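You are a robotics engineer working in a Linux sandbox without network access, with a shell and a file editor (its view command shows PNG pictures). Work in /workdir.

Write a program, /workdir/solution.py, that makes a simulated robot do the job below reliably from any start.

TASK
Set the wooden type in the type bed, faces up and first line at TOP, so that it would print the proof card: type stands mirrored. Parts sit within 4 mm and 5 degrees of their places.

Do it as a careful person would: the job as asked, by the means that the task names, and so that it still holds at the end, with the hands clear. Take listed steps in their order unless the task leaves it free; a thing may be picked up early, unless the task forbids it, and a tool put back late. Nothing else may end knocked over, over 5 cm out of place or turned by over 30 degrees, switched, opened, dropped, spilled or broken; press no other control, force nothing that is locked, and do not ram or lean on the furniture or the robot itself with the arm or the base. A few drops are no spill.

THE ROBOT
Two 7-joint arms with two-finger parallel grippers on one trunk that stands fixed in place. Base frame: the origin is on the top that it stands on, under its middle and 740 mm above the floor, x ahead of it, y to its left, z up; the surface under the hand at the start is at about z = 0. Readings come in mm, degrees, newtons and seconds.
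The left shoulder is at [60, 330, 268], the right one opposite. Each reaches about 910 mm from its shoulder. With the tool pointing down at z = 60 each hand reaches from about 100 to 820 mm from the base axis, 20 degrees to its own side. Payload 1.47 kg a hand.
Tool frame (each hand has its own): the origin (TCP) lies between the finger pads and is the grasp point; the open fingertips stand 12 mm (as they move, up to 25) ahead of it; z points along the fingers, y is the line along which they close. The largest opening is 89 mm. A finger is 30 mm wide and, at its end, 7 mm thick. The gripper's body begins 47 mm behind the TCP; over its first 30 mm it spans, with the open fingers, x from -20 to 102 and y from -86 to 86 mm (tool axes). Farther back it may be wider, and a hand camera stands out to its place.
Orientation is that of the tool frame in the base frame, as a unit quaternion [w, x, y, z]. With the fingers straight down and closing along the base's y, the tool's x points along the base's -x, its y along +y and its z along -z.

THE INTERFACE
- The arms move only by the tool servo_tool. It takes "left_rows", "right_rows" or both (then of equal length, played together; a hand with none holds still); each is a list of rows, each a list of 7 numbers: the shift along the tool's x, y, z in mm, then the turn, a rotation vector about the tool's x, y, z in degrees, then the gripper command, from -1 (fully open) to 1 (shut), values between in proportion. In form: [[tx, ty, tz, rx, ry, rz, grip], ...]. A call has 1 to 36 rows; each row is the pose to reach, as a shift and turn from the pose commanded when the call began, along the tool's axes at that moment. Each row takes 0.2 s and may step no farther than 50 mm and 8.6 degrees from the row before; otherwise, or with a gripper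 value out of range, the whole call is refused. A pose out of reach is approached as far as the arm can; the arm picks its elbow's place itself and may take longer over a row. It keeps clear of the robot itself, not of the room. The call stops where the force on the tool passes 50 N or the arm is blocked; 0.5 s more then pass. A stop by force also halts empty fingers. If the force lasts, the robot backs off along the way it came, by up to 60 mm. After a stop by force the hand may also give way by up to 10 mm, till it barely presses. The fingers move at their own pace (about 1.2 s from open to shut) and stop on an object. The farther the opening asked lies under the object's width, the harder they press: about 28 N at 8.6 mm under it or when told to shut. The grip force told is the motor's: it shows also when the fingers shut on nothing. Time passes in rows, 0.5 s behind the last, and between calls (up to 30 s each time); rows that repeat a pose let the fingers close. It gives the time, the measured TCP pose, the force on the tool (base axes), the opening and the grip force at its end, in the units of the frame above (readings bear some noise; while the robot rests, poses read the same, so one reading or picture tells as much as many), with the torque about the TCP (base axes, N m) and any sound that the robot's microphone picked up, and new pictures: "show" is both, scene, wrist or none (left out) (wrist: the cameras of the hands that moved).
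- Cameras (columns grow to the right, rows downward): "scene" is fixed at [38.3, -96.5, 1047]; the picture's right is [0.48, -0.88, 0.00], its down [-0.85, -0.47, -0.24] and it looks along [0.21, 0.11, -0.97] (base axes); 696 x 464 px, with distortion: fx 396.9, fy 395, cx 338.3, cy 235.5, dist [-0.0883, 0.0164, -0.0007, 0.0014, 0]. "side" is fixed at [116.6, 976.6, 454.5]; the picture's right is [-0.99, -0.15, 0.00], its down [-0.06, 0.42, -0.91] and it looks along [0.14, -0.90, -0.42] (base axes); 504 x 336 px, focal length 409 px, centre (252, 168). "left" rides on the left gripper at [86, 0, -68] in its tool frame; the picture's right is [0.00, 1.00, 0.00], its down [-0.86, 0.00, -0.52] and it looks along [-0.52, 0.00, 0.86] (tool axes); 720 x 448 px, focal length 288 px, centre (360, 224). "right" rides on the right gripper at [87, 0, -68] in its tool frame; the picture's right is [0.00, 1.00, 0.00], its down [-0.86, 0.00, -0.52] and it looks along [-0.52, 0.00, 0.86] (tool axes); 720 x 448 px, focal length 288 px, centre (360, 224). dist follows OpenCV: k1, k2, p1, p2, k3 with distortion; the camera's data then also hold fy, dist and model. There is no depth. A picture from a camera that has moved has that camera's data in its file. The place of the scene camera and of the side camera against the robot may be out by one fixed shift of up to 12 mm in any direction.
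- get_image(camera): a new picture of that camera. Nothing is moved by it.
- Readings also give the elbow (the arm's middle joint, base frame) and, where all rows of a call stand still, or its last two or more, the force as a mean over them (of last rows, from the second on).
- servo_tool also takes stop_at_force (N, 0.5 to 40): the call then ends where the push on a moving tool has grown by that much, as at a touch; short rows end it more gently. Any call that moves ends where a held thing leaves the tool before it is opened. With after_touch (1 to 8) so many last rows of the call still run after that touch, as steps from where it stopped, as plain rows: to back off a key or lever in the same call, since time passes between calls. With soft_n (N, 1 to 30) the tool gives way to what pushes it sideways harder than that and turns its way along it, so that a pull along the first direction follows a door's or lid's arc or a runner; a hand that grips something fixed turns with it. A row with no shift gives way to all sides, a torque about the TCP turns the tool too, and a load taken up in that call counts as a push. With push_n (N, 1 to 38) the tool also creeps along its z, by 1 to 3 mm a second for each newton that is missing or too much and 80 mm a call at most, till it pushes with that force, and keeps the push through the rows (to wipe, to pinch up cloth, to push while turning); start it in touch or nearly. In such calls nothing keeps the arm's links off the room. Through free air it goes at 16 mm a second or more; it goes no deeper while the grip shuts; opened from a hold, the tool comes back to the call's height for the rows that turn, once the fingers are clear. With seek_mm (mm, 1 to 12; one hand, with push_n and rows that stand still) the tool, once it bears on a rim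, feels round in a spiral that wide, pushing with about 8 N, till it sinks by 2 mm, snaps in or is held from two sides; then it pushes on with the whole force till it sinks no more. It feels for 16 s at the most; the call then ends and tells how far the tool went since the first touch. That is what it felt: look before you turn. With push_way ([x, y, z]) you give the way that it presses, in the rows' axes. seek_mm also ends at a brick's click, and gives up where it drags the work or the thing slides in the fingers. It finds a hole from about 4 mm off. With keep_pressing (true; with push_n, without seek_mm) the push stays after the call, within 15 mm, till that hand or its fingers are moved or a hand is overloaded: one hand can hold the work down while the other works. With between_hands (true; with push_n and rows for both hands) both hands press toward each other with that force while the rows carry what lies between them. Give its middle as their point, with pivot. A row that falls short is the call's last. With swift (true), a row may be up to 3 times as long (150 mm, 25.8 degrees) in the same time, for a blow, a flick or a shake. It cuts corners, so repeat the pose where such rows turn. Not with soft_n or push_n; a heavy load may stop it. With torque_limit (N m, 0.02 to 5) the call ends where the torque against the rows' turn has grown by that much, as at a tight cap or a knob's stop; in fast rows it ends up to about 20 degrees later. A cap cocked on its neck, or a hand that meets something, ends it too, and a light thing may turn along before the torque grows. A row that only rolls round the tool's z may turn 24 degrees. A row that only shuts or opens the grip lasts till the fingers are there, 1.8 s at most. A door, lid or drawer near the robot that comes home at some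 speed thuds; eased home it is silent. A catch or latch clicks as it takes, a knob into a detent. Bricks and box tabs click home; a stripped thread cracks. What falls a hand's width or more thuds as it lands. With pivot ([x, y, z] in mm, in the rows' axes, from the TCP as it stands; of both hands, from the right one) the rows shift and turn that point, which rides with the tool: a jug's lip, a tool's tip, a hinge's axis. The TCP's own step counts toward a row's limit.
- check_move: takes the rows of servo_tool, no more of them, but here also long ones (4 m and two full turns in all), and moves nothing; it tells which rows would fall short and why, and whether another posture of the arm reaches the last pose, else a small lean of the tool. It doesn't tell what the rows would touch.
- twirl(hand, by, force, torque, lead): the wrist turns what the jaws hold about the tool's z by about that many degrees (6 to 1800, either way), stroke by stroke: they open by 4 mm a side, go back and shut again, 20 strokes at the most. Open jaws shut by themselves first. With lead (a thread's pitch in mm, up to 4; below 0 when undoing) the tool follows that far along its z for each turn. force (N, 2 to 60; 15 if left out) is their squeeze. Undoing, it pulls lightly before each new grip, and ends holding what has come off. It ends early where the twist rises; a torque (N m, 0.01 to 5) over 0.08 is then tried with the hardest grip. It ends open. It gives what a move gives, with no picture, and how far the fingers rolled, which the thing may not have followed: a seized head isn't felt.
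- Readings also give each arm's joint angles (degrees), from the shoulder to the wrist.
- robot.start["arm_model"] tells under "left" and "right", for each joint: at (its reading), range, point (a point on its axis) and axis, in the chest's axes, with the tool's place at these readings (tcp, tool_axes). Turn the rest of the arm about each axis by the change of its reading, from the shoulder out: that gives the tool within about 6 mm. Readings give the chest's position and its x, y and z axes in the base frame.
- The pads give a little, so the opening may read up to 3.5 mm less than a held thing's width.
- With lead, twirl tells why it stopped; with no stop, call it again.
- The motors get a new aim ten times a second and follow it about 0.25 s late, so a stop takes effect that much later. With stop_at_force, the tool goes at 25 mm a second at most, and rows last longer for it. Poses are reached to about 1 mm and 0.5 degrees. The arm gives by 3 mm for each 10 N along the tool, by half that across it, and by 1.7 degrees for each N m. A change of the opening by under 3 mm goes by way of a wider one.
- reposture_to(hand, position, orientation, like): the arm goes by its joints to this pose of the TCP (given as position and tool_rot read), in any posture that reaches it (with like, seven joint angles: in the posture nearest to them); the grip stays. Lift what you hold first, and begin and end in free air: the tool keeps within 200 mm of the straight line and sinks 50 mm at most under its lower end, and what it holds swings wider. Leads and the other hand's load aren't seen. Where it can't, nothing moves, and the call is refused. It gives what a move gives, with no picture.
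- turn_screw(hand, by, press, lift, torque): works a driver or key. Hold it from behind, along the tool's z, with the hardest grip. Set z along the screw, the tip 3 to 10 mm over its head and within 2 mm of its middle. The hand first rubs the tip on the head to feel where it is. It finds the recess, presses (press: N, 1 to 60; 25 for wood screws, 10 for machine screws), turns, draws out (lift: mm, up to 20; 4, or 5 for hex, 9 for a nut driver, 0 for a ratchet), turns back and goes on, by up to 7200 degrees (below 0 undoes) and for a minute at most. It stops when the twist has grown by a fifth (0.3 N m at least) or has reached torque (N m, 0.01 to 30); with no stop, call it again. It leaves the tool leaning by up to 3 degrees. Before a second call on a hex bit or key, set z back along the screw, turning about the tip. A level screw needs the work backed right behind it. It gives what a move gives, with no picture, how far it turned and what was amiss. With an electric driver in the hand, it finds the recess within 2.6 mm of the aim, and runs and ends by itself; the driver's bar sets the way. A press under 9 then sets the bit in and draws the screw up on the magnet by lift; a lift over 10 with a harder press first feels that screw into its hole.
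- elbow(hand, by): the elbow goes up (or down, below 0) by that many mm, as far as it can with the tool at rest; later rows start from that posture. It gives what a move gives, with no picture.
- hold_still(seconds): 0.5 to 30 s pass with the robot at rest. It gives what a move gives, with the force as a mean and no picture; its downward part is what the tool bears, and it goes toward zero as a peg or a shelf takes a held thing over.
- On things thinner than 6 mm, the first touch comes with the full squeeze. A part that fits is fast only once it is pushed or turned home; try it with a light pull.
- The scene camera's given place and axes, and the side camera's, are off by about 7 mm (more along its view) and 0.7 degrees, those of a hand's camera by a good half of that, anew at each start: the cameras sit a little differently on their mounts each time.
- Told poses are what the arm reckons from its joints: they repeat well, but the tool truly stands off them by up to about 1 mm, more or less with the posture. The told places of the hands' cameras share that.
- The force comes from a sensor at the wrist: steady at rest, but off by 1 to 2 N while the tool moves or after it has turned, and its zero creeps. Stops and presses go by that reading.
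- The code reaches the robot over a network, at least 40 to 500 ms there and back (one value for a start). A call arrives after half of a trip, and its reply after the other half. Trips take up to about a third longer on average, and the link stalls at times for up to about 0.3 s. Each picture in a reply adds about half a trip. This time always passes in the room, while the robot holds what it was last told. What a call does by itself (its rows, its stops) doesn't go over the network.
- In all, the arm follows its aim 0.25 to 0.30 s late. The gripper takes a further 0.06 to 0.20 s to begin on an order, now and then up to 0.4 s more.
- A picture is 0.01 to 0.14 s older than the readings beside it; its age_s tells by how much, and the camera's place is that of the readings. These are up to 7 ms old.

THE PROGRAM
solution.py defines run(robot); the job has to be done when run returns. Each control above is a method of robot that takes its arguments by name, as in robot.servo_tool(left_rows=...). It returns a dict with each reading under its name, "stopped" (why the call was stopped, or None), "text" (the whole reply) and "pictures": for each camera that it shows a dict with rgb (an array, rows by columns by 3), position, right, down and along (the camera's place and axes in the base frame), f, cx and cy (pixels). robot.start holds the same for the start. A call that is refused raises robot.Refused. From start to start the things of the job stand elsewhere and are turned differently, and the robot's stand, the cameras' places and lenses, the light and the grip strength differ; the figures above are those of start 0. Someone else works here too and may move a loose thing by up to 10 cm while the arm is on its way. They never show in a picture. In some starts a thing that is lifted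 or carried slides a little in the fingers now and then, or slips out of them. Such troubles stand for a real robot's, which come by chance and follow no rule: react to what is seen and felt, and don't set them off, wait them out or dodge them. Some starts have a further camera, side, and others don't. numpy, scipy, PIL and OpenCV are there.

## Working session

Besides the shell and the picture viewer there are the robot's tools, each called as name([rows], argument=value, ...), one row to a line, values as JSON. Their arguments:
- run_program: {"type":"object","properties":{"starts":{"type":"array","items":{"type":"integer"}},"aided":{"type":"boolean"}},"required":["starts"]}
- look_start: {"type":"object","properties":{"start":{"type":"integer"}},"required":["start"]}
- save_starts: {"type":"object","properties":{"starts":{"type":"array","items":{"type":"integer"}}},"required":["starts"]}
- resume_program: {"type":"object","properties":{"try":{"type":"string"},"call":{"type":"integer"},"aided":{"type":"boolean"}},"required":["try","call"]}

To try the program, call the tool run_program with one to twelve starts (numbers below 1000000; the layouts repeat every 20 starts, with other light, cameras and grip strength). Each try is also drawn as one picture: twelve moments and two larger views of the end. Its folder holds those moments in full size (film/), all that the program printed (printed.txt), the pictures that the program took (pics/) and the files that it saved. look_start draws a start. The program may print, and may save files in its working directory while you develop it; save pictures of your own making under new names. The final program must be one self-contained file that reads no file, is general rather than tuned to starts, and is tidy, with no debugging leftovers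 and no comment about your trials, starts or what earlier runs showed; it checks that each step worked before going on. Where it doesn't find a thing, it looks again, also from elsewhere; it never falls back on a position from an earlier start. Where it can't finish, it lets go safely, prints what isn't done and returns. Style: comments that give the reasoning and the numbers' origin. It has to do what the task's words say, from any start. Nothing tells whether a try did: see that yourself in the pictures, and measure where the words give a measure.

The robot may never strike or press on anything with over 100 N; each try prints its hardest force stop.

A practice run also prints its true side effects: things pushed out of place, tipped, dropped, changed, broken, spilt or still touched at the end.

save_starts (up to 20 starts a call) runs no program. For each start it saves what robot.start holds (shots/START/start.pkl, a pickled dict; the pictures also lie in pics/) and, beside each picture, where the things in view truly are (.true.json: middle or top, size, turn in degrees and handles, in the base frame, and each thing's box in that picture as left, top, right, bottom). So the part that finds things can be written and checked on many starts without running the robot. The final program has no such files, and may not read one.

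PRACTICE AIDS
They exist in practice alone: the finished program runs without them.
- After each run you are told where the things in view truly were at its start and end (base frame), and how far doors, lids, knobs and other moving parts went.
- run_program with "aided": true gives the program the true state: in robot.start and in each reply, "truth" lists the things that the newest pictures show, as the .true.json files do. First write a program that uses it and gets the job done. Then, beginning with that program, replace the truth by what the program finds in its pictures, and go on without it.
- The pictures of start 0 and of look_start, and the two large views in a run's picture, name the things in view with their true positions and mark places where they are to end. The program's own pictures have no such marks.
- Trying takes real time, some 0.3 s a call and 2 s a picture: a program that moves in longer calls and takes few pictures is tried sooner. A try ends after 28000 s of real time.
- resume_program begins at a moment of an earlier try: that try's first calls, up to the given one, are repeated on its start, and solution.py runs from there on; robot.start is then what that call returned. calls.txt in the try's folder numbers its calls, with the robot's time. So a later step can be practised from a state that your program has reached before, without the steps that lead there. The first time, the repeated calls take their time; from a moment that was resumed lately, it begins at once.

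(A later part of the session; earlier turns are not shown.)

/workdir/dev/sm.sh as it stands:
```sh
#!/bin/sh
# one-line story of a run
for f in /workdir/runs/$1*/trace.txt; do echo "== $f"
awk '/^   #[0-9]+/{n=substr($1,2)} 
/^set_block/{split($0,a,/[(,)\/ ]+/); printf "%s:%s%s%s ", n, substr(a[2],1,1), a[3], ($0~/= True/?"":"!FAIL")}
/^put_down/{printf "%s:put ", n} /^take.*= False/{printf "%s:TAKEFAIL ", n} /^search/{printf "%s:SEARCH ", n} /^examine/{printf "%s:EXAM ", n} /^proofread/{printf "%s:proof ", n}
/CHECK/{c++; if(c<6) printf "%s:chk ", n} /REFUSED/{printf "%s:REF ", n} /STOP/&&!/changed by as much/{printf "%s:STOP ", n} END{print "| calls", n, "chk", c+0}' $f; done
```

run_program(starts=[33,34,35,37,38,39,44,47,52,56,62,63], aided=true)

```text
start 33: the program ran to its end; ended at 619 s after 361 calls; force stops 0; side effects: none; picture: runs/011_start33/film.png
truly, at the start (base frame, mm): letter c type block middle [145.0, 5.0, 12.0], turned -67.0 degrees; letter r type block middle [491.0, 368.0, 12.0], turned 149.0 degrees; letter a type block middle [361.0, -397.0, 12.0], turned 115.0 degrees; letter f type block middle [287.0, -339.0, 12.0], turned -53.0 degrees; letter t type block middle [379.0, 397.0, 12.0], turned 127.0 degrees; letter w type block middle [326.0, 245.0, 12.0], turned -164.0 degrees; letter i type block middle [167.0, -209.0, 12.0], turned -179.0 degrees; letter t type block middle [388.0, -142.0, 12.0], turned 160.0 degrees; letter h type block middle [229.0, 316.0, 12.0], turned -137.0 degrees; heart type block middle [428.0, 261.0, 12.0], turned -7.0 degrees; letter h type block middle [276.0, -153.0, 12.0], turned -57.0 degrees; letter e type block middle [347.0, 174.0, 12.0], turned -110.0 degrees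; letter a type block middle [187.0, 225.0, 12.0], turned -47.0 degrees; letter r type block middle [576.0, 286.0, 12.0], turned -35.0 degrees; letter t type block middle [447.0, -201.0, 12.0], turned 44.0 degrees; proof card middle [582.0, 56.0, 107.0], turned -102.0 degrees
truly, at the end (base frame, mm): letter c type block middle [389.0, -31.0, 18.0], turned -90.0 degrees; letter r type block middle [389.0, 1.0, 18.0], turned -90.0 degrees; letter a type block middle [389.0, 36.0, 18.0], turned -90.0 degrees; letter f type block middle [389.0, 66.0, 18.0], turned -90.0 degrees; letter t type block middle [329.0, 26.0, 18.0], turned -90.0 degrees; letter w type block middle [329.0, -27.0, 18.0], turned -90.0 degrees; letter i type block middle [329.0, 4.0, 18.0], turned -90.0 degrees; letter t type block middle [389.0, 93.0, 18.0], turned -90.0 degrees; letter h type block middle [329.0, 56.0, 18.0], turned -90.0 degrees; heart type block middle [329.0, 92.0, 18.0], turned -90.0 degrees; letter h type block middle [269.0, -32.0, 18.0], turned -90.0 degrees; letter e type block middle [269.0, -2.0, 18.0], turned -90.0 degrees; letter a type block middle [269.0, 30.0, 18.0], turned -90.0 degrees; letter r type block middle [269.0, 63.0, 18.0], turned -90.0 degrees; letter t type block middle [269.0, 93.0, 18.0], turned -90.0 degrees
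The proof reads: CRAFT / WITH(heart) / HEART
All lines are set and proofread.
EVAL worst 2.8 mm 0.6 deg 
real 819 s; BED (329.9, 29.0, -90.61)

start 34: the program ran to its end; ended at 671 s after 372 calls; force stops 0; side effects: none; picture: runs/011_start34/film.png
truly, at the start (base frame, mm): letter c type block middle [303.0, -462.0, 12.0], turned 110.0 degrees; letter r type block middle [325.0, 210.0, 12.0], turned 9.0 degrees; letter a type block middle [270.0, -281.0, 12.0], turned 32.0 degrees; letter f type block middle [264.0, 163.0, 12.0], turned 141.0 degrees; letter t type block middle [457.0, 158.0, 12.0], turned 81.0 degrees; letter w type block middle [399.0, 293.0, 12.0], turned 28.0 degrees; letter i type block middle [562.0, -320.0, 12.0], turned -134.0 degrees; letter t type block middle [463.0, -235.0, 12.0], turned 131.0 degrees; letter h type block middle [365.0, 378.0, 12.0], turned 72.0 degrees; heart type block middle [62.0, 159.0, 12.0], turned -74.0 degrees; letter h type block middle [334.0, -318.0, 12.0], turned -84.0 degrees; letter e type block middle [475.0, 263.0, 12.0], turned -109.0 degrees; letter a type block middle [150.0, 234.0, 12.0], turned 164.0 degrees; letter r type block middle [147.0, 53.0, 12.0], turned 136.0 degrees; letter t type block middle [440.0, -347.0, 12.0], turned -8.0 degrees; proof card middle [600.0, -8.0, 107.0], turned -80.0 degrees
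truly, at the end (base frame, mm): letter c type block middle [389.0, -81.0, 18.0], turned -90.0 degrees; letter r type block middle [389.0, -49.0, 18.0], turned -90.0 degrees; letter a type block middle [269.0, -20.0, 18.0], turned -90.0 degrees; letter f type block middle [389.0, 16.0, 18.0], turned -90.0 degrees; letter t type block middle [329.0, -24.0, 18.0], turned -90.0 degrees; letter w type block middle [329.0, -76.0, 18.0], turned -90.0 degrees; letter i type block middle [329.0, -46.0, 18.0], turned -90.0 degrees; letter t type block middle [389.0, 43.0, 18.0], turned -90.0 degrees; letter h type block middle [329.0, 6.0, 18.0], turned -90.0 degrees; heart type block middle [329.0, 42.0, 18.0], turned -90.0 degrees; letter h type block middle [269.0, -82.0, 18.0], turned -90.0 degrees; letter e type block middle [269.0, -52.0, 18.0], turned -90.0 degrees; letter a type block middle [389.0, -14.0, 18.0], turned -90.0 degrees; letter r type block middle [269.0, 13.0, 18.0], turned -90.0 degrees; letter t type block middle [269.0, 43.0, 18.0], turned -90.0 degrees
The proof reads: CRAFT / WITH(heart) / HEART
The A has slipped out of the fingers.
All lines are set and proofread.
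EVAL worst 1.6 mm 0.1 deg 
real 900 s; BED (327.9, -19.7, -90.09)

start 35: the program ran to its end; ended at 674 s after 387 calls; force stops 0; side effects: none; picture: runs/011_start35/film.png
truly, at the start (base frame, mm): letter c type block middle [184.0, -233.0, 12.0], turned 179.0 degrees; letter r type block middle [233.0, 183.0, 12.0], turned 150.0 degrees; letter a type block middle [442.0, -368.0, 12.0], turned -77.0 degrees; letter f type block middle [212.0, -574.0, 12.0], turned -106.0 degrees; letter t type block middle [463.0, -16.0, 12.0], turned -21.0 degrees; letter w type block middle [337.0, 111.0, 12.0], turned -141.0 degrees; letter i type block middle [145.0, -546.0, 12.0], turned 12.0 degrees; letter t type block middle [467.0, -229.0, 12.0], turned -56.0 degrees; letter h type block middle [129.0, -25.0, 12.0], turned 58.0 degrees; heart type block middle [433.0, 68.0, 12.0], turned -70.0 degrees; letter h type block middle [180.0, -436.0, 12.0], turned -152.0 degrees; letter e type block middle [474.0, -131.0, 12.0], turned 0.0 degrees; letter a type block middle [197.0, -32.0, 12.0], turned 2.0 degrees; letter r type block middle [313.0, 31.0, 12.0], turned -163.0 degrees; letter t type block middle [249.0, -326.0, 12.0], turned 28.0 degrees; proof card middle [598.0, -135.0, 107.0], turned -91.0 degrees
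truly, at the end (base frame, mm): letter c type block middle [389.0, -231.0, 18.0], turned -90.0 degrees; letter r type block middle [389.0, -199.0, 18.0], turned -90.0 degrees; letter a type block middle [389.0, -165.0, 18.0], turned -90.0 degrees; letter f type block middle [389.0, -134.0, 18.0], turned -90.0 degrees; letter t type block middle [269.0, -107.0, 18.0], turned -90.0 degrees; letter w type block middle [329.0, -227.0, 18.0], turned -90.0 degrees; letter i type block middle [329.0, -196.0, 18.0], turned 90.0 degrees; letter t type block middle [389.0, -107.0, 18.0], turned -90.0 degrees; letter h type block middle [329.0, -144.0, 18.0], turned -90.0 degrees; heart type block middle [329.0, -108.0, 18.0], turned -90.0 degrees; letter h type block middle [269.0, -232.0, 18.0], turned -90.0 degrees; letter e type block middle [269.0, -202.0, 18.0], turned -90.0 degrees; letter a type block middle [269.0, -170.0, 18.0], turned -90.0 degrees; letter r type block middle [269.0, -137.0, 18.0], turned -90.0 degrees; letter t type block middle [329.0, -174.0, 18.0], turned -90.0 degrees
The proof reads: CRAFT / WITH(heart) / HEART
The A has slipped out of the fingers.
The T has slipped out of the fingers.
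All lines are set and proofread.
EVAL worst 1.7 mm 0.4 deg 
real 871 s; BED (329.2, -170.3, -89.63)

start 37: the program ran to its end; ended at 623 s after 359 calls; force stops 0; side effects: none; picture: runs/011_start37/film.png
truly, at the start (base frame, mm): letter c type block middle [438.0, -257.0, 12.0], turned -38.0 degrees; letter r type block middle [187.0, 8.0, 12.0], turned 53.0 degrees; letter a type block middle [374.0, -405.0, 12.0], turned 113.0 degrees; letter f type block middle [472.0, -196.0, 12.0], turned -10.0 degrees; letter t type block middle [428.0, 117.0, 12.0], turned -87.0 degrees; letter w type block middle [115.0, 2.0, 12.0], turned -27.0 degrees; letter i type block middle [458.0, -68.0, 12.0], turned 9.0 degrees; letter t type block middle [181.0, -93.0, 12.0], turned -107.0 degrees; letter h type block middle [233.0, 111.0, 12.0], turned -83.0 degrees; heart type block middle [361.0, 227.0, 12.0], turned 159.0 degrees; letter h type block middle [246.0, -308.0, 12.0], turned 137.0 degrees; letter e type block middle [462.0, -8.0, 12.0], turned 6.0 degrees; letter a type block middle [196.0, -201.0, 12.0], turned 119.0 degrees; letter r type block middle [371.0, 161.0, 12.0], turned -12.0 degrees; letter t type block middle [227.0, -460.0, 12.0], turned 53.0 degrees; proof card middle [601.0, -134.0, 107.0], turned -95.0 degrees
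truly, at the end (base frame, mm): letter c type block middle [389.0, -131.0, 18.0], turned -90.0 degrees; letter r type block middle [269.0, -37.0, 18.0], turned -90.0 degrees; letter a type block middle [269.0, -71.0, 18.0], turned -90.0 degrees; letter f type block middle [389.0, -34.0, 18.0], turned -90.0 degrees; letter t type block middle [269.0, -7.0, 18.0], turned -90.0 degrees; letter w type block middle [329.0, -126.0, 18.0], turned -90.0 degrees; letter i type block middle [329.0, -96.0, 18.0], turned -90.0 degrees; letter t type block middle [389.0, -7.0, 18.0], turned -90.0 degrees; letter h type block middle [269.0, -132.0, 18.0], turned -90.0 degrees; heart type block middle [329.0, -8.0, 18.0], turned -90.0 degrees; letter h type block middle [329.0, -44.0, 18.0], turned -90.0 degrees; letter e type block middle [269.0, -102.0, 18.0], turned -90.0 degrees; letter a type block middle [389.0, -66.0, 18.0], turned -90.0 degrees; letter r type block middle [389.0, -99.0, 18.0], turned -90.0 degrees; letter t type block middle [329.0, -74.0, 18.0], turned -90.0 degrees
The proof reads: CRAFT / WITH(heart) / HEART
All lines are set and proofread.
EVAL worst 3.0 mm 0.0 deg 
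real 821 s; BED (328.8, -72.0, -89.96)

start 38: the program ran to its end; ended at 841 s after 421 calls; force stops 0; side effects: none; picture: runs/011_start38/film.png
truly, at the start (base frame, mm): letter c type block middle [326.0, -177.0, 12.0], turned 27.0 degrees; letter r type block middle [459.0, 385.0, 12.0], turned 179.0 degrees; letter a type block middle [547.0, -174.0, 12.0], turned -46.0 degrees; letter f type block middle [192.0, -225.0, 12.0], turned 12.0 degrees; letter t type block middle [414.0, 228.0, 12.0], turned 68.0 degrees; letter w type block middle [267.0, 495.0, 12.0], turned 17.0 degrees; letter i type block middle [192.0, -359.0, 12.0], turned -141.0 degrees; letter t type block middle [200.0, -147.0, 12.0], turned 79.0 degrees; letter h type block middle [417.0, 301.0, 12.0], turned -162.0 degrees; heart type block middle [355.0, 350.0, 12.0], turned -66.0 degrees; letter h type block middle [442.0, -159.0, 12.0], turned -169.0 degrees; letter e type block middle [169.0, 33.0, 12.0], turned -64.0 degrees; letter a type block middle [154.0, -39.0, 12.0], turned 64.0 degrees; letter r type block middle [484.0, 81.0, 12.0], turned 78.0 degrees; letter t type block middle [345.0, -282.0, 12.0], turned 38.0 degrees; proof card middle [614.0, 66.0, 107.0], turned -91.0 degrees
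truly, at the end (base frame, mm): letter c type block middle [389.0, -31.0, 18.0], turned -90.0 degrees; letter r type block middle [269.0, 63.0, 18.0], turned -90.0 degrees; letter a type block middle [389.0, 35.0, 18.0], turned -90.0 degrees; letter f type block middle [389.0, 66.0, 18.0], turned -90.0 degrees; letter t type block middle [269.0, 93.0, 18.0], turned -90.0 degrees; letter w type block middle [329.0, -27.0, 18.0], turned -90.0 degrees; letter i type block middle [329.0, 4.0, 18.0], turned -90.0 degrees; letter t type block middle [329.0, 26.0, 18.0], turned -90.0 degrees; letter h type block middle [329.0, 56.0, 18.0], turned -90.0 degrees; heart type block middle [329.0, 92.0, 18.0], turned -90.0 degrees; letter h type block middle [269.0, -32.0, 18.0], turned -90.0 degrees; letter e type block middle [269.0, -2.0, 18.0], turned -90.0 degrees; letter a type block middle [269.0, 30.0, 18.0], turned -90.0 degrees; letter r type block middle [389.0, 1.0, 18.0], turned -90.0 degrees; letter t type block middle [389.0, 93.0, 18.0], turned -90.0 degrees
The proof reads: CRAFT / WITH(heart) / HEART
The T has slipped out of the fingers.
The R has slipped out of the fingers.
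The I has slipped out of the fingers.
All lines are set and proofread.
EVAL worst 1.3 mm 0.3 deg 
real 1111 s; BED (328.8, 30.5, -89.72)

start 39: the program ran to its end; ended at 784 s after 390 calls; force stops 0; side effects: none; picture: runs/011_start39/film.png
truly, at the start (base frame, mm): letter c type block middle [282.0, -269.0, 12.0], turned 169.0 degrees; letter r type block middle [471.0, 229.0, 12.0], turned 26.0 degrees; letter a type block middle [114.0, -484.0, 12.0], turned -22.0 degrees; letter f type block middle [255.0, -354.0, 12.0], turned 175.0 degrees; letter t type block middle [174.0, -111.0, 12.0], turned 157.0 degrees; letter w type block middle [311.0, 275.0, 12.0], turned -72.0 degrees; letter i type block middle [358.0, -280.0, 12.0], turned -66.0 degrees; letter t type block middle [462.0, -268.0, 12.0], turned -89.0 degrees; letter h type block middle [149.0, 219.0, 12.0], turned -161.0 degrees; heart type block middle [87.0, 41.0, 12.0], turned -38.0 degrees; letter h type block middle [519.0, -204.0, 12.0], turned -120.0 degrees; letter e type block middle [225.0, 183.0, 12.0], turned 152.0 degrees; letter a type block middle [417.0, 297.0, 12.0], turned 97.0 degrees; letter r type block middle [285.0, 147.0, 12.0], turned 38.0 degrees; letter t type block middle [459.0, -415.0, 12.0], turned 144.0 degrees; proof card middle [559.0, 15.0, 107.0], turned -97.0 degrees
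truly, at the end (base frame, mm): letter c type block middle [389.0, -131.0, 18.0], turned -90.0 degrees; letter r type block middle [269.0, -37.0, 18.0], turned -90.0 degrees; letter a type block middle [389.0, -64.0, 18.0], turned -90.0 degrees; letter f type block middle [389.0, -34.0, 18.0], turned -90.0 degrees; letter t type block middle [389.0, -7.0, 18.0], turned -90.0 degrees; letter w type block middle [329.0, -127.0, 18.0], turned -90.0 degrees; letter i type block middle [329.0, -96.0, 18.0], turned -90.0 degrees; letter t type block middle [269.0, -7.0, 18.0], turned -90.0 degrees; letter h type block middle [329.0, -44.0, 18.0], turned -90.0 degrees; heart type block middle [329.0, -8.0, 18.0], turned -90.0 degrees; letter h type block middle [269.0, -132.0, 18.0], turned -90.0 degrees; letter e type block middle [269.0, -102.0, 18.0], turned -90.0 degrees; letter a type block middle [269.0, -70.0, 18.0], turned -90.0 degrees; letter r type block middle [389.0, -99.0, 18.0], turned -90.0 degrees; letter t type block middle [329.0, -74.0, 18.0], turned -90.0 degrees
The proof reads: CRAFT / WITH(heart) / HEART
All lines are set and proofread.
EVAL worst 1.9 mm 0.2 deg 
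real 1059 s; BED (329.6, -69.0, -89.78)

start 44: the program ran to its end; ended at 688 s after 392 calls; force stops 0; side effects: none; picture: runs/011_start44/film.png
truly, at the start (base frame, mm): letter c type block middle [116.0, -233.0, 12.0], turned -173.0 degrees; letter r type block middle [187.0, 537.0, 12.0], turned -80.0 degrees; letter a type block middle [387.0, -71.0, 12.0], turned 152.0 degrees; letter f type block middle [193.0, -156.0, 12.0], turned 70.0 degrees; letter t type block middle [434.0, 467.0, 12.0], turned -37.0 degrees; letter w type block middle [280.0, 297.0, 12.0], turned 142.0 degrees; letter i type block middle [366.0, -138.0, 12.0], turned -46.0 degrees; letter t type block middle [600.0, -77.0, 12.0], turned 39.0 degrees; letter h type block middle [157.0, 422.0, 12.0], turned 124.0 degrees; heart type block middle [543.0, 367.0, 12.0], turned -149.0 degrees; letter h type block middle [396.0, -302.0, 12.0], turned 36.0 degrees; letter e type block middle [470.0, 215.0, 12.0], turned -10.0 degrees; letter a type block middle [207.0, -11.0, 12.0], turned 155.0 degrees; letter r type block middle [311.0, 441.0, 12.0], turned 179.0 degrees; letter t type block middle [322.0, -52.0, 12.0], turned 90.0 degrees; proof card middle [595.0, 167.0, 107.0], turned -87.0 degrees
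truly, at the end (base frame, mm): letter c type block middle [389.0, 69.0, 18.0], turned -90.0 degrees; letter r type block middle [389.0, 101.0, 18.0], turned -90.0 degrees; letter a type block middle [389.0, 134.0, 18.0], turned -90.0 degrees; letter f type block middle [389.0, 166.0, 18.0], turned -90.0 degrees; letter t type block middle [269.0, 193.0, 18.0], turned -90.0 degrees; letter w type block middle [329.0, 72.0, 18.0], turned -90.0 degrees; letter i type block middle [329.0, 104.0, 18.0], turned -90.0 degrees; letter t type block middle [329.0, 126.0, 18.0], turned -90.0 degrees; letter h type block middle [329.0, 156.0, 18.0], turned -90.0 degrees; heart type block middle [329.0, 192.0, 18.0], turned -90.0 degrees; letter h type block middle [269.0, 68.0, 18.0], turned -90.0 degrees; letter e type block middle [269.0, 98.0, 18.0], turned -90.0 degrees; letter a type block middle [269.0, 128.0, 18.0], turned -90.0 degrees; letter r type block middle [269.0, 163.0, 18.0], turned -90.0 degrees; letter t type block middle [389.0, 193.0, 18.0], turned -90.0 degrees
The proof reads: CRAFT / WITH(heart) / HEART
All lines are set and proofread.
EVAL worst 2.2 mm 0.4 deg 
real 921 s; BED (329.3, 129.1, -89.56)

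start 47: the program ran to its end; ended at 822 s after 429 calls; force stops 0; side effects: none; picture: runs/011_start47/film.png
truly, at the start (base frame, mm): letter c type block middle [97.0, 223.0, 12.0], turned 142.0 degrees; letter r type block middle [428.0, 337.0, 12.0], turned 105.0 degrees; letter a type block middle [256.0, -34.0, 12.0], turned 51.0 degrees; letter f type block middle [98.0, 70.0, 12.0], turned -4.0 degrees; letter t type block middle [196.0, 364.0, 12.0], turned -82.0 degrees; letter w type block middle [542.0, 362.0, 12.0], turned -147.0 degrees; letter i type block middle [267.0, 318.0, 12.0], turned 96.0 degrees; letter t type block middle [159.0, 267.0, 12.0], turned -45.0 degrees; letter h type block middle [478.0, 410.0, 12.0], turned -105.0 degrees; heart type block middle [389.0, 454.0, 12.0], turned -77.0 degrees; letter h type block middle [143.0, -6.0, 12.0], turned 65.0 degrees; letter e type block middle [629.0, 224.0, 12.0], turned -77.0 degrees; letter a type block middle [510.0, 236.0, 12.0], turned -77.0 degrees; letter r type block middle [573.0, 303.0, 12.0], turned -20.0 degrees; letter t type block middle [210.0, -117.0, 12.0], turned -179.0 degrees; proof card middle [473.0, -46.0, 107.0], turned -130.0 degrees
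truly, at the end (base frame, mm): letter c type block middle [324.0, 57.0, 18.0], turned -135.0 degrees; letter r type block middle [306.0, 208.0, 18.0], turned -135.0 degrees; letter a type block middle [371.0, 103.0, 18.0], turned -135.0 degrees; letter f type block middle [392.0, 125.0, 18.0], turned -135.0 degrees; letter t type block middle [327.0, 229.0, 18.0], turned -135.0 degrees; letter w type block middle [284.0, 102.0, 18.0], turned -135.0 degrees; letter i type block middle [306.0, 124.0, 18.0], turned 45.0 degrees; letter t type block middle [322.0, 139.0, 18.0], turned -135.0 degrees; letter h type block middle [343.0, 161.0, 18.0], turned -135.0 degrees; heart type block middle [368.0, 186.0, 18.0], turned -135.0 degrees; letter h type block middle [239.0, 141.0, 18.0], turned -135.0 degrees; letter e type block middle [259.0, 162.0, 18.0], turned -135.0 degrees; letter a type block middle [282.0, 184.0, 18.0], turned -135.0 degrees; letter r type block middle [347.0, 79.0, 18.0], turned -135.0 degrees; letter t type block middle [411.0, 144.0, 18.0], turned -135.0 degrees
The proof reads: CRAFT / WITH(heart) / HEART
The T has slipped out of the fingers.
All lines are set and proofread.
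EVAL worst 1.9 mm 0.3 deg 
real 1048 s; BED (324.3, 141.2, -134.7)

start 52: the program ran to its end; ended at 1466 s after 805 calls; force stops 0; side effects: none; picture: runs/011_start52/film.png
truly, at the start (base frame, mm): letter c type block middle [84.0, -196.0, 12.0], turned -60.0 degrees; letter r type block middle [482.0, 111.0, 12.0], turned -76.0 degrees; letter a type block middle [425.0, -510.0, 12.0], turned 5.0 degrees; letter f type block middle [312.0, -287.0, 12.0], turned -159.0 degrees; letter t type block middle [241.0, 344.0, 12.0], turned -26.0 degrees; letter w type block middle [405.0, 202.0, 12.0], turned 97.0 degrees; letter i type block middle [396.0, -406.0, 12.0], turned -82.0 degrees; letter t type block middle [3.0, -421.0, 12.0], turned 119.0 degrees; letter h type block middle [127.0, 5.0, 12.0], turned 83.0 degrees; heart type block middle [164.0, 260.0, 12.0], turned -58.0 degrees; letter h type block middle [267.0, -420.0, 12.0], turned 82.0 degrees; letter e type block middle [84.0, -131.0, 12.0], turned 152.0 degrees; letter a type block middle [92.0, 151.0, 12.0], turned 105.0 degrees; letter r type block middle [414.0, 124.0, 12.0], turned 105.0 degrees; letter t type block middle [519.0, -363.0, 12.0], turned -174.0 degrees; proof card middle [564.0, -121.0, 107.0], turned -84.0 degrees
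truly, at the end (base frame, mm): letter c type block middle [339.0, -181.0, 18.0], turned -90.0 degrees; letter r type block middle [219.0, -87.0, 18.0], turned -90.0 degrees; letter a type block middle [339.0, -115.0, 18.0], turned -90.0 degrees; letter f type block middle [339.0, -84.0, 18.0], turned -90.0 degrees; letter t type block middle [219.0, -57.0, 18.0], turned -90.0 degrees; letter w type block middle [405.0, 202.0, 12.0], turned 97.0 degrees; letter i type block middle [396.0, -406.0, 12.0], turned -82.0 degrees; letter t type block middle [3.0, -421.0, 12.0], turned 119.0 degrees; letter h type block middle [219.0, -182.0, 18.0], turned -90.0 degrees; heart type block middle [279.0, -58.0, 18.0], turned -90.0 degrees; letter h type block middle [279.0, -94.0, 18.0], turned -90.0 degrees; letter e type block middle [219.0, -152.0, 18.0], turned -90.0 degrees; letter a type block middle [219.0, -120.0, 18.0], turned -90.0 degrees; letter r type block middle [339.0, -149.0, 18.0], turned -90.0 degrees; letter t type block middle [339.0, -57.0, 18.0], turned -90.0 degrees
The proof reads: CRAFT / WITH(heart) / HEART
The T has slipped out of the fingers.
The R has slipped out of the fingers.
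Not finished: DEV LIMIT. Not set: W in line 2, I in line 2, T in line 2
EVAL worst 399.0 mm 173.0 deg 
real 1725 s; BED (279.2, -119.6, -90.05)

start 56: the program ran to its end; ended at 676 s after 378 calls; force stops 0; side effects: none; picture: runs/011_start56/film.png
truly, at the start (base frame, mm): letter c type block middle [212.0, -273.0, 12.0], turned -56.0 degrees; letter r type block middle [167.0, 24.0, 12.0], turned 64.0 degrees; letter a type block middle [309.0, -334.0, 12.0], turned 147.0 degrees; letter f type block middle [539.0, -324.0, 12.0], turned -74.0 degrees; letter t type block middle [471.0, 91.0, 12.0], turned -128.0 degrees; letter w type block middle [477.0, 205.0, 12.0], turned -111.0 degrees; letter i type block middle [479.0, -101.0, 12.0], turned -75.0 degrees; letter t type block middle [460.0, -470.0, 12.0], turned -58.0 degrees; letter h type block middle [336.0, 316.0, 12.0], turned -84.0 degrees; heart type block middle [304.0, 147.0, 12.0], turned -133.0 degrees; letter h type block middle [410.0, -319.0, 12.0], turned -136.0 degrees; letter e type block middle [363.0, 158.0, 12.0], turned -171.0 degrees; letter a type block middle [427.0, 313.0, 12.0], turned -76.0 degrees; letter r type block middle [245.0, 214.0, 12.0], turned 162.0 degrees; letter t type block middle [367.0, -490.0, 12.0], turned -65.0 degrees; proof card middle [624.0, -56.0, 107.0], turned -89.0 degrees
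truly, at the end (base frame, mm): letter c type block middle [389.0, -131.0, 18.0], turned -90.0 degrees; letter r type block middle [269.0, -37.0, 18.0], turned -90.0 degrees; letter a type block middle [269.0, -71.0, 18.0], turned -90.0 degrees; letter f type block middle [389.0, -34.0, 18.0], turned -90.0 degrees; letter t type block middle [389.0, -7.0, 18.0], turned -90.0 degrees; letter w type block middle [329.0, -128.0, 18.0], turned -90.0 degrees; letter i type block middle [329.0, -96.0, 18.0], turned -90.0 degrees; letter t type block middle [269.0, -7.0, 18.0], turned -90.0 degrees; letter h type block middle [329.0, -44.0, 18.0], turned -90.0 degrees; heart type block middle [329.0, -8.0, 18.0], turned -90.0 degrees; letter h type block middle [269.0, -132.0, 18.0], turned -90.0 degrees; letter e type block middle [269.0, -102.0, 18.0], turned -90.0 degrees; letter a type block middle [389.0, -66.0, 18.0], turned -90.0 degrees; letter r type block middle [389.0, -99.0, 18.0], turned -90.0 degrees; letter t type block middle [329.0, -74.0, 18.0], turned -90.0 degrees
The proof reads: CRAFT / WITH(heart) / HEART
All lines are set and proofread.
EVAL worst 1.4 mm 0.1 deg 
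real 877 s; BED (328.3, -69.8, -90.05)

start 62: the program ran to its end; ended at 579 s after 340 calls; force stops 0; side effects: none; picture: runs/011_start62/film.png
truly, at the start (base frame, mm): letter c type block middle [151.0, -189.0, 12.0], turned -42.0 degrees; letter r type block middle [146.0, 97.0, 12.0], turned 15.0 degrees; letter a type block middle [386.0, -429.0, 12.0], turned -27.0 degrees; letter f type block middle [225.0, -171.0, 12.0], turned 8.0 degrees; letter t type block middle [476.0, -189.0, 12.0], turned -54.0 degrees; letter w type block middle [391.0, 220.0, 12.0], turned 70.0 degrees; letter i type block middle [311.0, -178.0, 12.0], turned 123.0 degrees; letter t type block middle [156.0, -109.0, 12.0], turned -82.0 degrees; letter h type block middle [294.0, 210.0, 12.0], turned 121.0 degrees; heart type block middle [339.0, 333.0, 12.0], turned 52.0 degrees; letter h type block middle [354.0, -253.0, 12.0], turned -36.0 degrees; letter e type block middle [376.0, 156.0, 12.0], turned -5.0 degrees; letter a type block middle [470.0, 160.0, 12.0], turned -141.0 degrees; letter r type block middle [460.0, 288.0, 12.0], turned 125.0 degrees; letter t type block middle [386.0, -166.0, 12.0], turned -67.0 degrees; proof card middle [616.0, -45.0, 107.0], turned -91.0 degrees
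truly, at the end (base frame, mm): letter c type block middle [389.0, -81.0, 18.0], turned -90.0 degrees; letter r type block middle [269.0, 13.0, 18.0], turned -90.0 degrees; letter a type block middle [389.0, -16.0, 18.0], turned -90.0 degrees; letter f type block middle [389.0, 16.0, 18.0], turned -90.0 degrees; letter t type block middle [269.0, 43.0, 18.0], turned -90.0 degrees; letter w type block middle [329.0, -77.0, 18.0], turned -90.0 degrees; letter i type block middle [329.0, -46.0, 18.0], turned 90.0 degrees; letter t type block middle [329.0, -24.0, 18.0], turned -90.0 degrees; letter h type block middle [329.0, 6.0, 18.0], turned -90.0 degrees; heart type block middle [329.0, 42.0, 18.0], turned -90.0 degrees; letter h type block middle [269.0, -82.0, 18.0], turned -90.0 degrees; letter e type block middle [269.0, -52.0, 18.0], turned -90.0 degrees; letter a type block middle [269.0, -20.0, 18.0], turned -90.0 degrees; letter r type block middle [389.0, -49.0, 18.0], turned -90.0 degrees; letter t type block middle [389.0, 43.0, 18.0], turned -90.0 degrees
The proof reads: CRAFT / WITH(heart) / HEART
All lines are set and proofread.
EVAL worst 1.5 mm 0.3 deg 
real 824 s; BED (329.3, -20.1, -89.66)

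start 63: the program ran to its end; ended at 788 s after 406 calls; force stops 0; side effects: none; picture: runs/011_start63/film.png
truly, at the start (base frame, mm): letter c type block middle [302.0, -182.0, 12.0], turned 28.0 degrees; letter r type block middle [402.0, 436.0, 12.0], turned 166.0 degrees; letter a type block middle [239.0, -261.0, 12.0], turned 119.0 degrees; letter f type block middle [270.0, -38.0, 12.0], turned 55.0 degrees; letter t type block middle [493.0, 222.0, 12.0], turned 36.0 degrees; letter w type block middle [243.0, 503.0, 12.0], turned 104.0 degrees; letter i type block middle [298.0, -333.0, 12.0], turned -34.0 degrees; letter t type block middle [43.0, -103.0, 12.0], turned -28.0 degrees; letter h type block middle [218.0, 300.0, 12.0], turned 105.0 degrees; heart type block middle [166.0, 173.0, 12.0], turned -163.0 degrees; letter h type block middle [506.0, -238.0, 12.0], turned -40.0 degrees; letter e type block middle [498.0, 331.0, 12.0], turned 74.0 degrees; letter a type block middle [334.0, 317.0, 12.0], turned -8.0 degrees; letter r type block middle [605.0, 316.0, 12.0], turned -163.0 degrees; letter t type block middle [402.0, -82.0, 12.0], turned -19.0 degrees; proof card middle [575.0, 15.0, 107.0], turned -88.0 degrees
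truly, at the end (base frame, mm): letter c type block middle [389.0, 69.0, 18.0], turned -90.0 degrees; letter r type block middle [269.0, 163.0, 18.0], turned -90.0 degrees; letter a type block middle [269.0, 129.0, 18.0], turned -90.0 degrees; letter f type block middle [389.0, 166.0, 18.0], turned -90.0 degrees; letter t type block middle [329.0, 126.0, 18.0], turned -90.0 degrees; letter w type block middle [329.0, 72.0, 18.0], turned -90.0 degrees; letter i type block middle [329.0, 104.0, 18.0], turned -90.0 degrees; letter t type block middle [389.0, 193.0, 18.0], turned -90.0 degrees; letter h type block middle [329.0, 156.0, 18.0], turned -90.0 degrees; heart type block middle [329.0, 192.0, 18.0], turned -90.0 degrees; letter h type block middle [269.0, 68.0, 18.0], turned -90.0 degrees; letter e type block middle [269.0, 98.0, 18.0], turned -90.0 degrees; letter a type block middle [389.0, 135.0, 18.0], turned -90.0 degrees; letter r type block middle [389.0, 101.0, 18.0], turned -90.0 degrees; letter t type block middle [269.0, 193.0, 18.0], turned -90.0 degrees
The proof reads: CRAFT / WITH(heart) / HEART
All lines are set and proofread.
EVAL worst 1.5 mm 0.1 deg 
real 1047 s; BED (329.8, 129.2, -90.13)
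```

```bash
cd /workdir; cat > dev/story.sh <<'E'
#!/bin/sh
cd /workdir; dev/sm.sh $1 | sed -E 's/[0-9]+:[lr][A-Z*] //g; s/[0-9]+:put //g' | paste - - | sed 's/.*runs.//; s/.trace.txt//'
grep "^examine" runs/$1*/trace.txt | sed 's/runs.//; s/.trace.txt//; s/  */ /g' | cut -c1-150
echo -n "enter fails: "; grep -c "enter.*False" runs/$1*/trace.txt | grep -v ':0' | tr '\n' ' ' | sed 's/runs.[0-9]*_//g; s/.trace.txt//g'; echo
E
chmod +x dev/story.sh; dev/story.sh 011
```

```text
011_start33	356:proof | calls 360 chk 0
011_start34	342:SEARCH 367:proof | calls 371 chk 0
011_start35	187:STOP 188:TAKEFAIL 191:SEARCH 260:STOP 261:rT!FAIL 264:SEARCH 383:proof | calls 386 chk 0
011_start37	354:proof | calls 358 chk 0
011_start38	109:STOP 110:rT!FAIL 113:SEARCH 229:STOP 230:lR!FAIL 233:SEARCH 292:STOP 292:TAKEFAIL 305:EXAM 305:SEARCH 417:proof | calls 420 chk 0
011_start39	385:proof | calls 389 chk 0
011_start44	387:proof | calls 391 chk 0
011_start47	194:SEARCH 214:STOP 215:lT!FAIL 228:EXAM 228:SEARCH 249:EXAM 424:proof | calls 428 chk 0
011_start52	76:STOP 77:rT!FAIL 81:SEARCH 202:STOP 203:lR!FAIL 215:EXAM 215:SEARCH 235:EXAM 301:EXAM 301:TAKEFAIL 303:chk 304:chk 306:chk 486:EXAM 486:SEARCH 504:EXAM 504:TAKEFAIL 522:EXAM 522:TAKEFAIL 541:EXAM 541:TAKEFAIL 557:EXAM 557:TAKEFAIL 574:EXAM 574:TAKEFAIL 587:EXAM 587:SEARCH 605:EXAM 605:TAKEFAIL 618:EXAM 618:SEARCH 641:EXAM 650:EXAM 650:SEARCH 667:EXAM 667:TAKEFAIL 679:EXAM 700:EXAM 700:SEARCH 718:EXAM 718:TAKEFAIL 735:EXAM 735:TAKEFAIL 753:EXAM 753:TAKEFAIL 769:EXAM 769:TAKEFAIL 786:EXAM 786:TAKEFAIL 799:EXAM | calls 804 chk 3
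011_start56	346:EXAM 346:TAKEFAIL 373:proof | calls 377 chk 0
011_start62	335:proof | calls 339 chk 0
011_start63	401:proof | calls 405 chk 0
011_start38:examine([ 339.2 -253.5 14. ]) = None [1.9s] -> I[ 337.7 -253.7 8.2]@-114.6up[ 1. -0. 0.1]g0.7s0.85
011_start47:examine([372.8 325.6 14. ]) = None [1.9s] -> T[371.4 326.3 12.7]@34.2up[ 0. 0. -1.]g0.7s0.95
011_start47:examine([337.1 352.7 14.5]) = None [1.8s] -> T[337.2 352.9 14.5]@148.2up[ 1. 0. -0.]g0.7s0.83
011_start52:examine([454.8 -45.5 14. ]) = None [2.4s] -> R[454.1 -45.3 12.7]@-168.9up[-0. -0. -1.]g0.7s0.95
011_start52:examine([338.1 59. 15.5]) = None [2.1s] -> R[339. 59.9 15.5]@-89.9up[ 1. -0. 0.]g0.7s0.80
011_start52:examine([ 3.7 -420.2 10.6]) = None [2.0s] -> T[ 3.1 -420.6 10.7]@118.1g0.7s0.68
011_start52:examine([-177.4 759.6 14. ]) = None [1.9s] -> T[-198.6 841.3 33.3]@-81.5up[-1. 0.3 -0.1]g0.7s0.41
011_start52:examine([-198.6 841.3 33.3]) = None [1.6s] -> T[-220.1 899.7 51.9]@61.3up[-0.3 -0.9 -0.1]g0.7s0.33
011_start52:examine([-220.1 899.7 51.9]) = None [2.0s] -> T[-234.9 955.8 35.4]@-154.1up[ 0.1 0.9 -0.3]g0.7s0.48
011_start52:examine([-234.9 955.8 35.4]) = None [1.8s] -> T[-260.7 987.4 85.3]@-14.0up[-0.7 -0.4 -0.6]g0.7s0.34
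011_start52:examine([-260.7 987.4 85.3]) = None [1.3s] -> T[-241.8 944.7 85.7]@54.8up[-0.9 -0.4 -0.1]g0.7s0.40
011_start52:examine([-241.8 944.7 85.7]) = None [1.5s] -> None
011_start52:examine([215.1 827.9 14. ]) = None [2.0s] -> T[253.5 928.2 129.1]@-157.8up[-0.5 0. -0.9]g0.7s0.34
011_start52:examine([253.5 928.2 129.1]) = None [1.8s] -> None
011_start52:examine([550.5 537.4 14. ]) = None [1.9s] -> T[591. 492.4 -10.3]@-91.7up[ 0.7 -0.1 -0.7]g0.7s0.33
011_start52:examine([-157.8 383.7 14. ]) = None [1.9s] -> T[591. 492.4 -10.3]@-91.7up[ 0.7 -0.1 -0.7]g0.7s0.33
011_start52:examine([-175.4 759.3 14. ]) = None [1.6s] -> T[-221.5 804. 81. ]@-176.4up[ 0.3 0.9 -0.4]g0.7s0.37
011_start52:examine([-221.5 804. 81. ]) = None [1.7s] -> None
011_start52:examine([209. 729.5 14. ]) = None [1.8s] -> None
011_start52:examine([-175. 758.7 14. ]) = None [2.0s] -> T[-201.4 834.2 33. ]@63.5up[-1. -0.3 -0. ]g0.7s0.39
011_start52:examine([-201.4 834.2 33. ]) = None [2.0s] -> T[-218.7 904.6 37.5]@-148.1up[ 1. 0.3 -0.1]g0.7s0.51
011_start52:examine([-218.7 904.6 37.5]) = None [1.8s] -> T[-233.9 962. 35.4]@-154.7up[ 0. 1. -0.3]g0.7s0.52
011_start52:examine([-233.9 962. 35.4]) = None [1.8s] -> T[-259. 994.5 90. ]@155.1up[ 0.3 0.3 -0.9]g0.7s0.40
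011_start52:examine([-259. 994.5 90. ]) = None [1.2s] -> T[-230.5 940.8 93.5]@53.0up[-0.9 -0.4 -0.1]g0.7s0.53
011_start52:examine([-230.5 940.8 93.5]) = None [1.7s] -> None
011_start52:examine([225.2 821.3 14. ]) = None [1.8s] -> None
011_start56:examine([426.2 313.6 10.7]) = None [0.2s] -> None
enter fails: 
```

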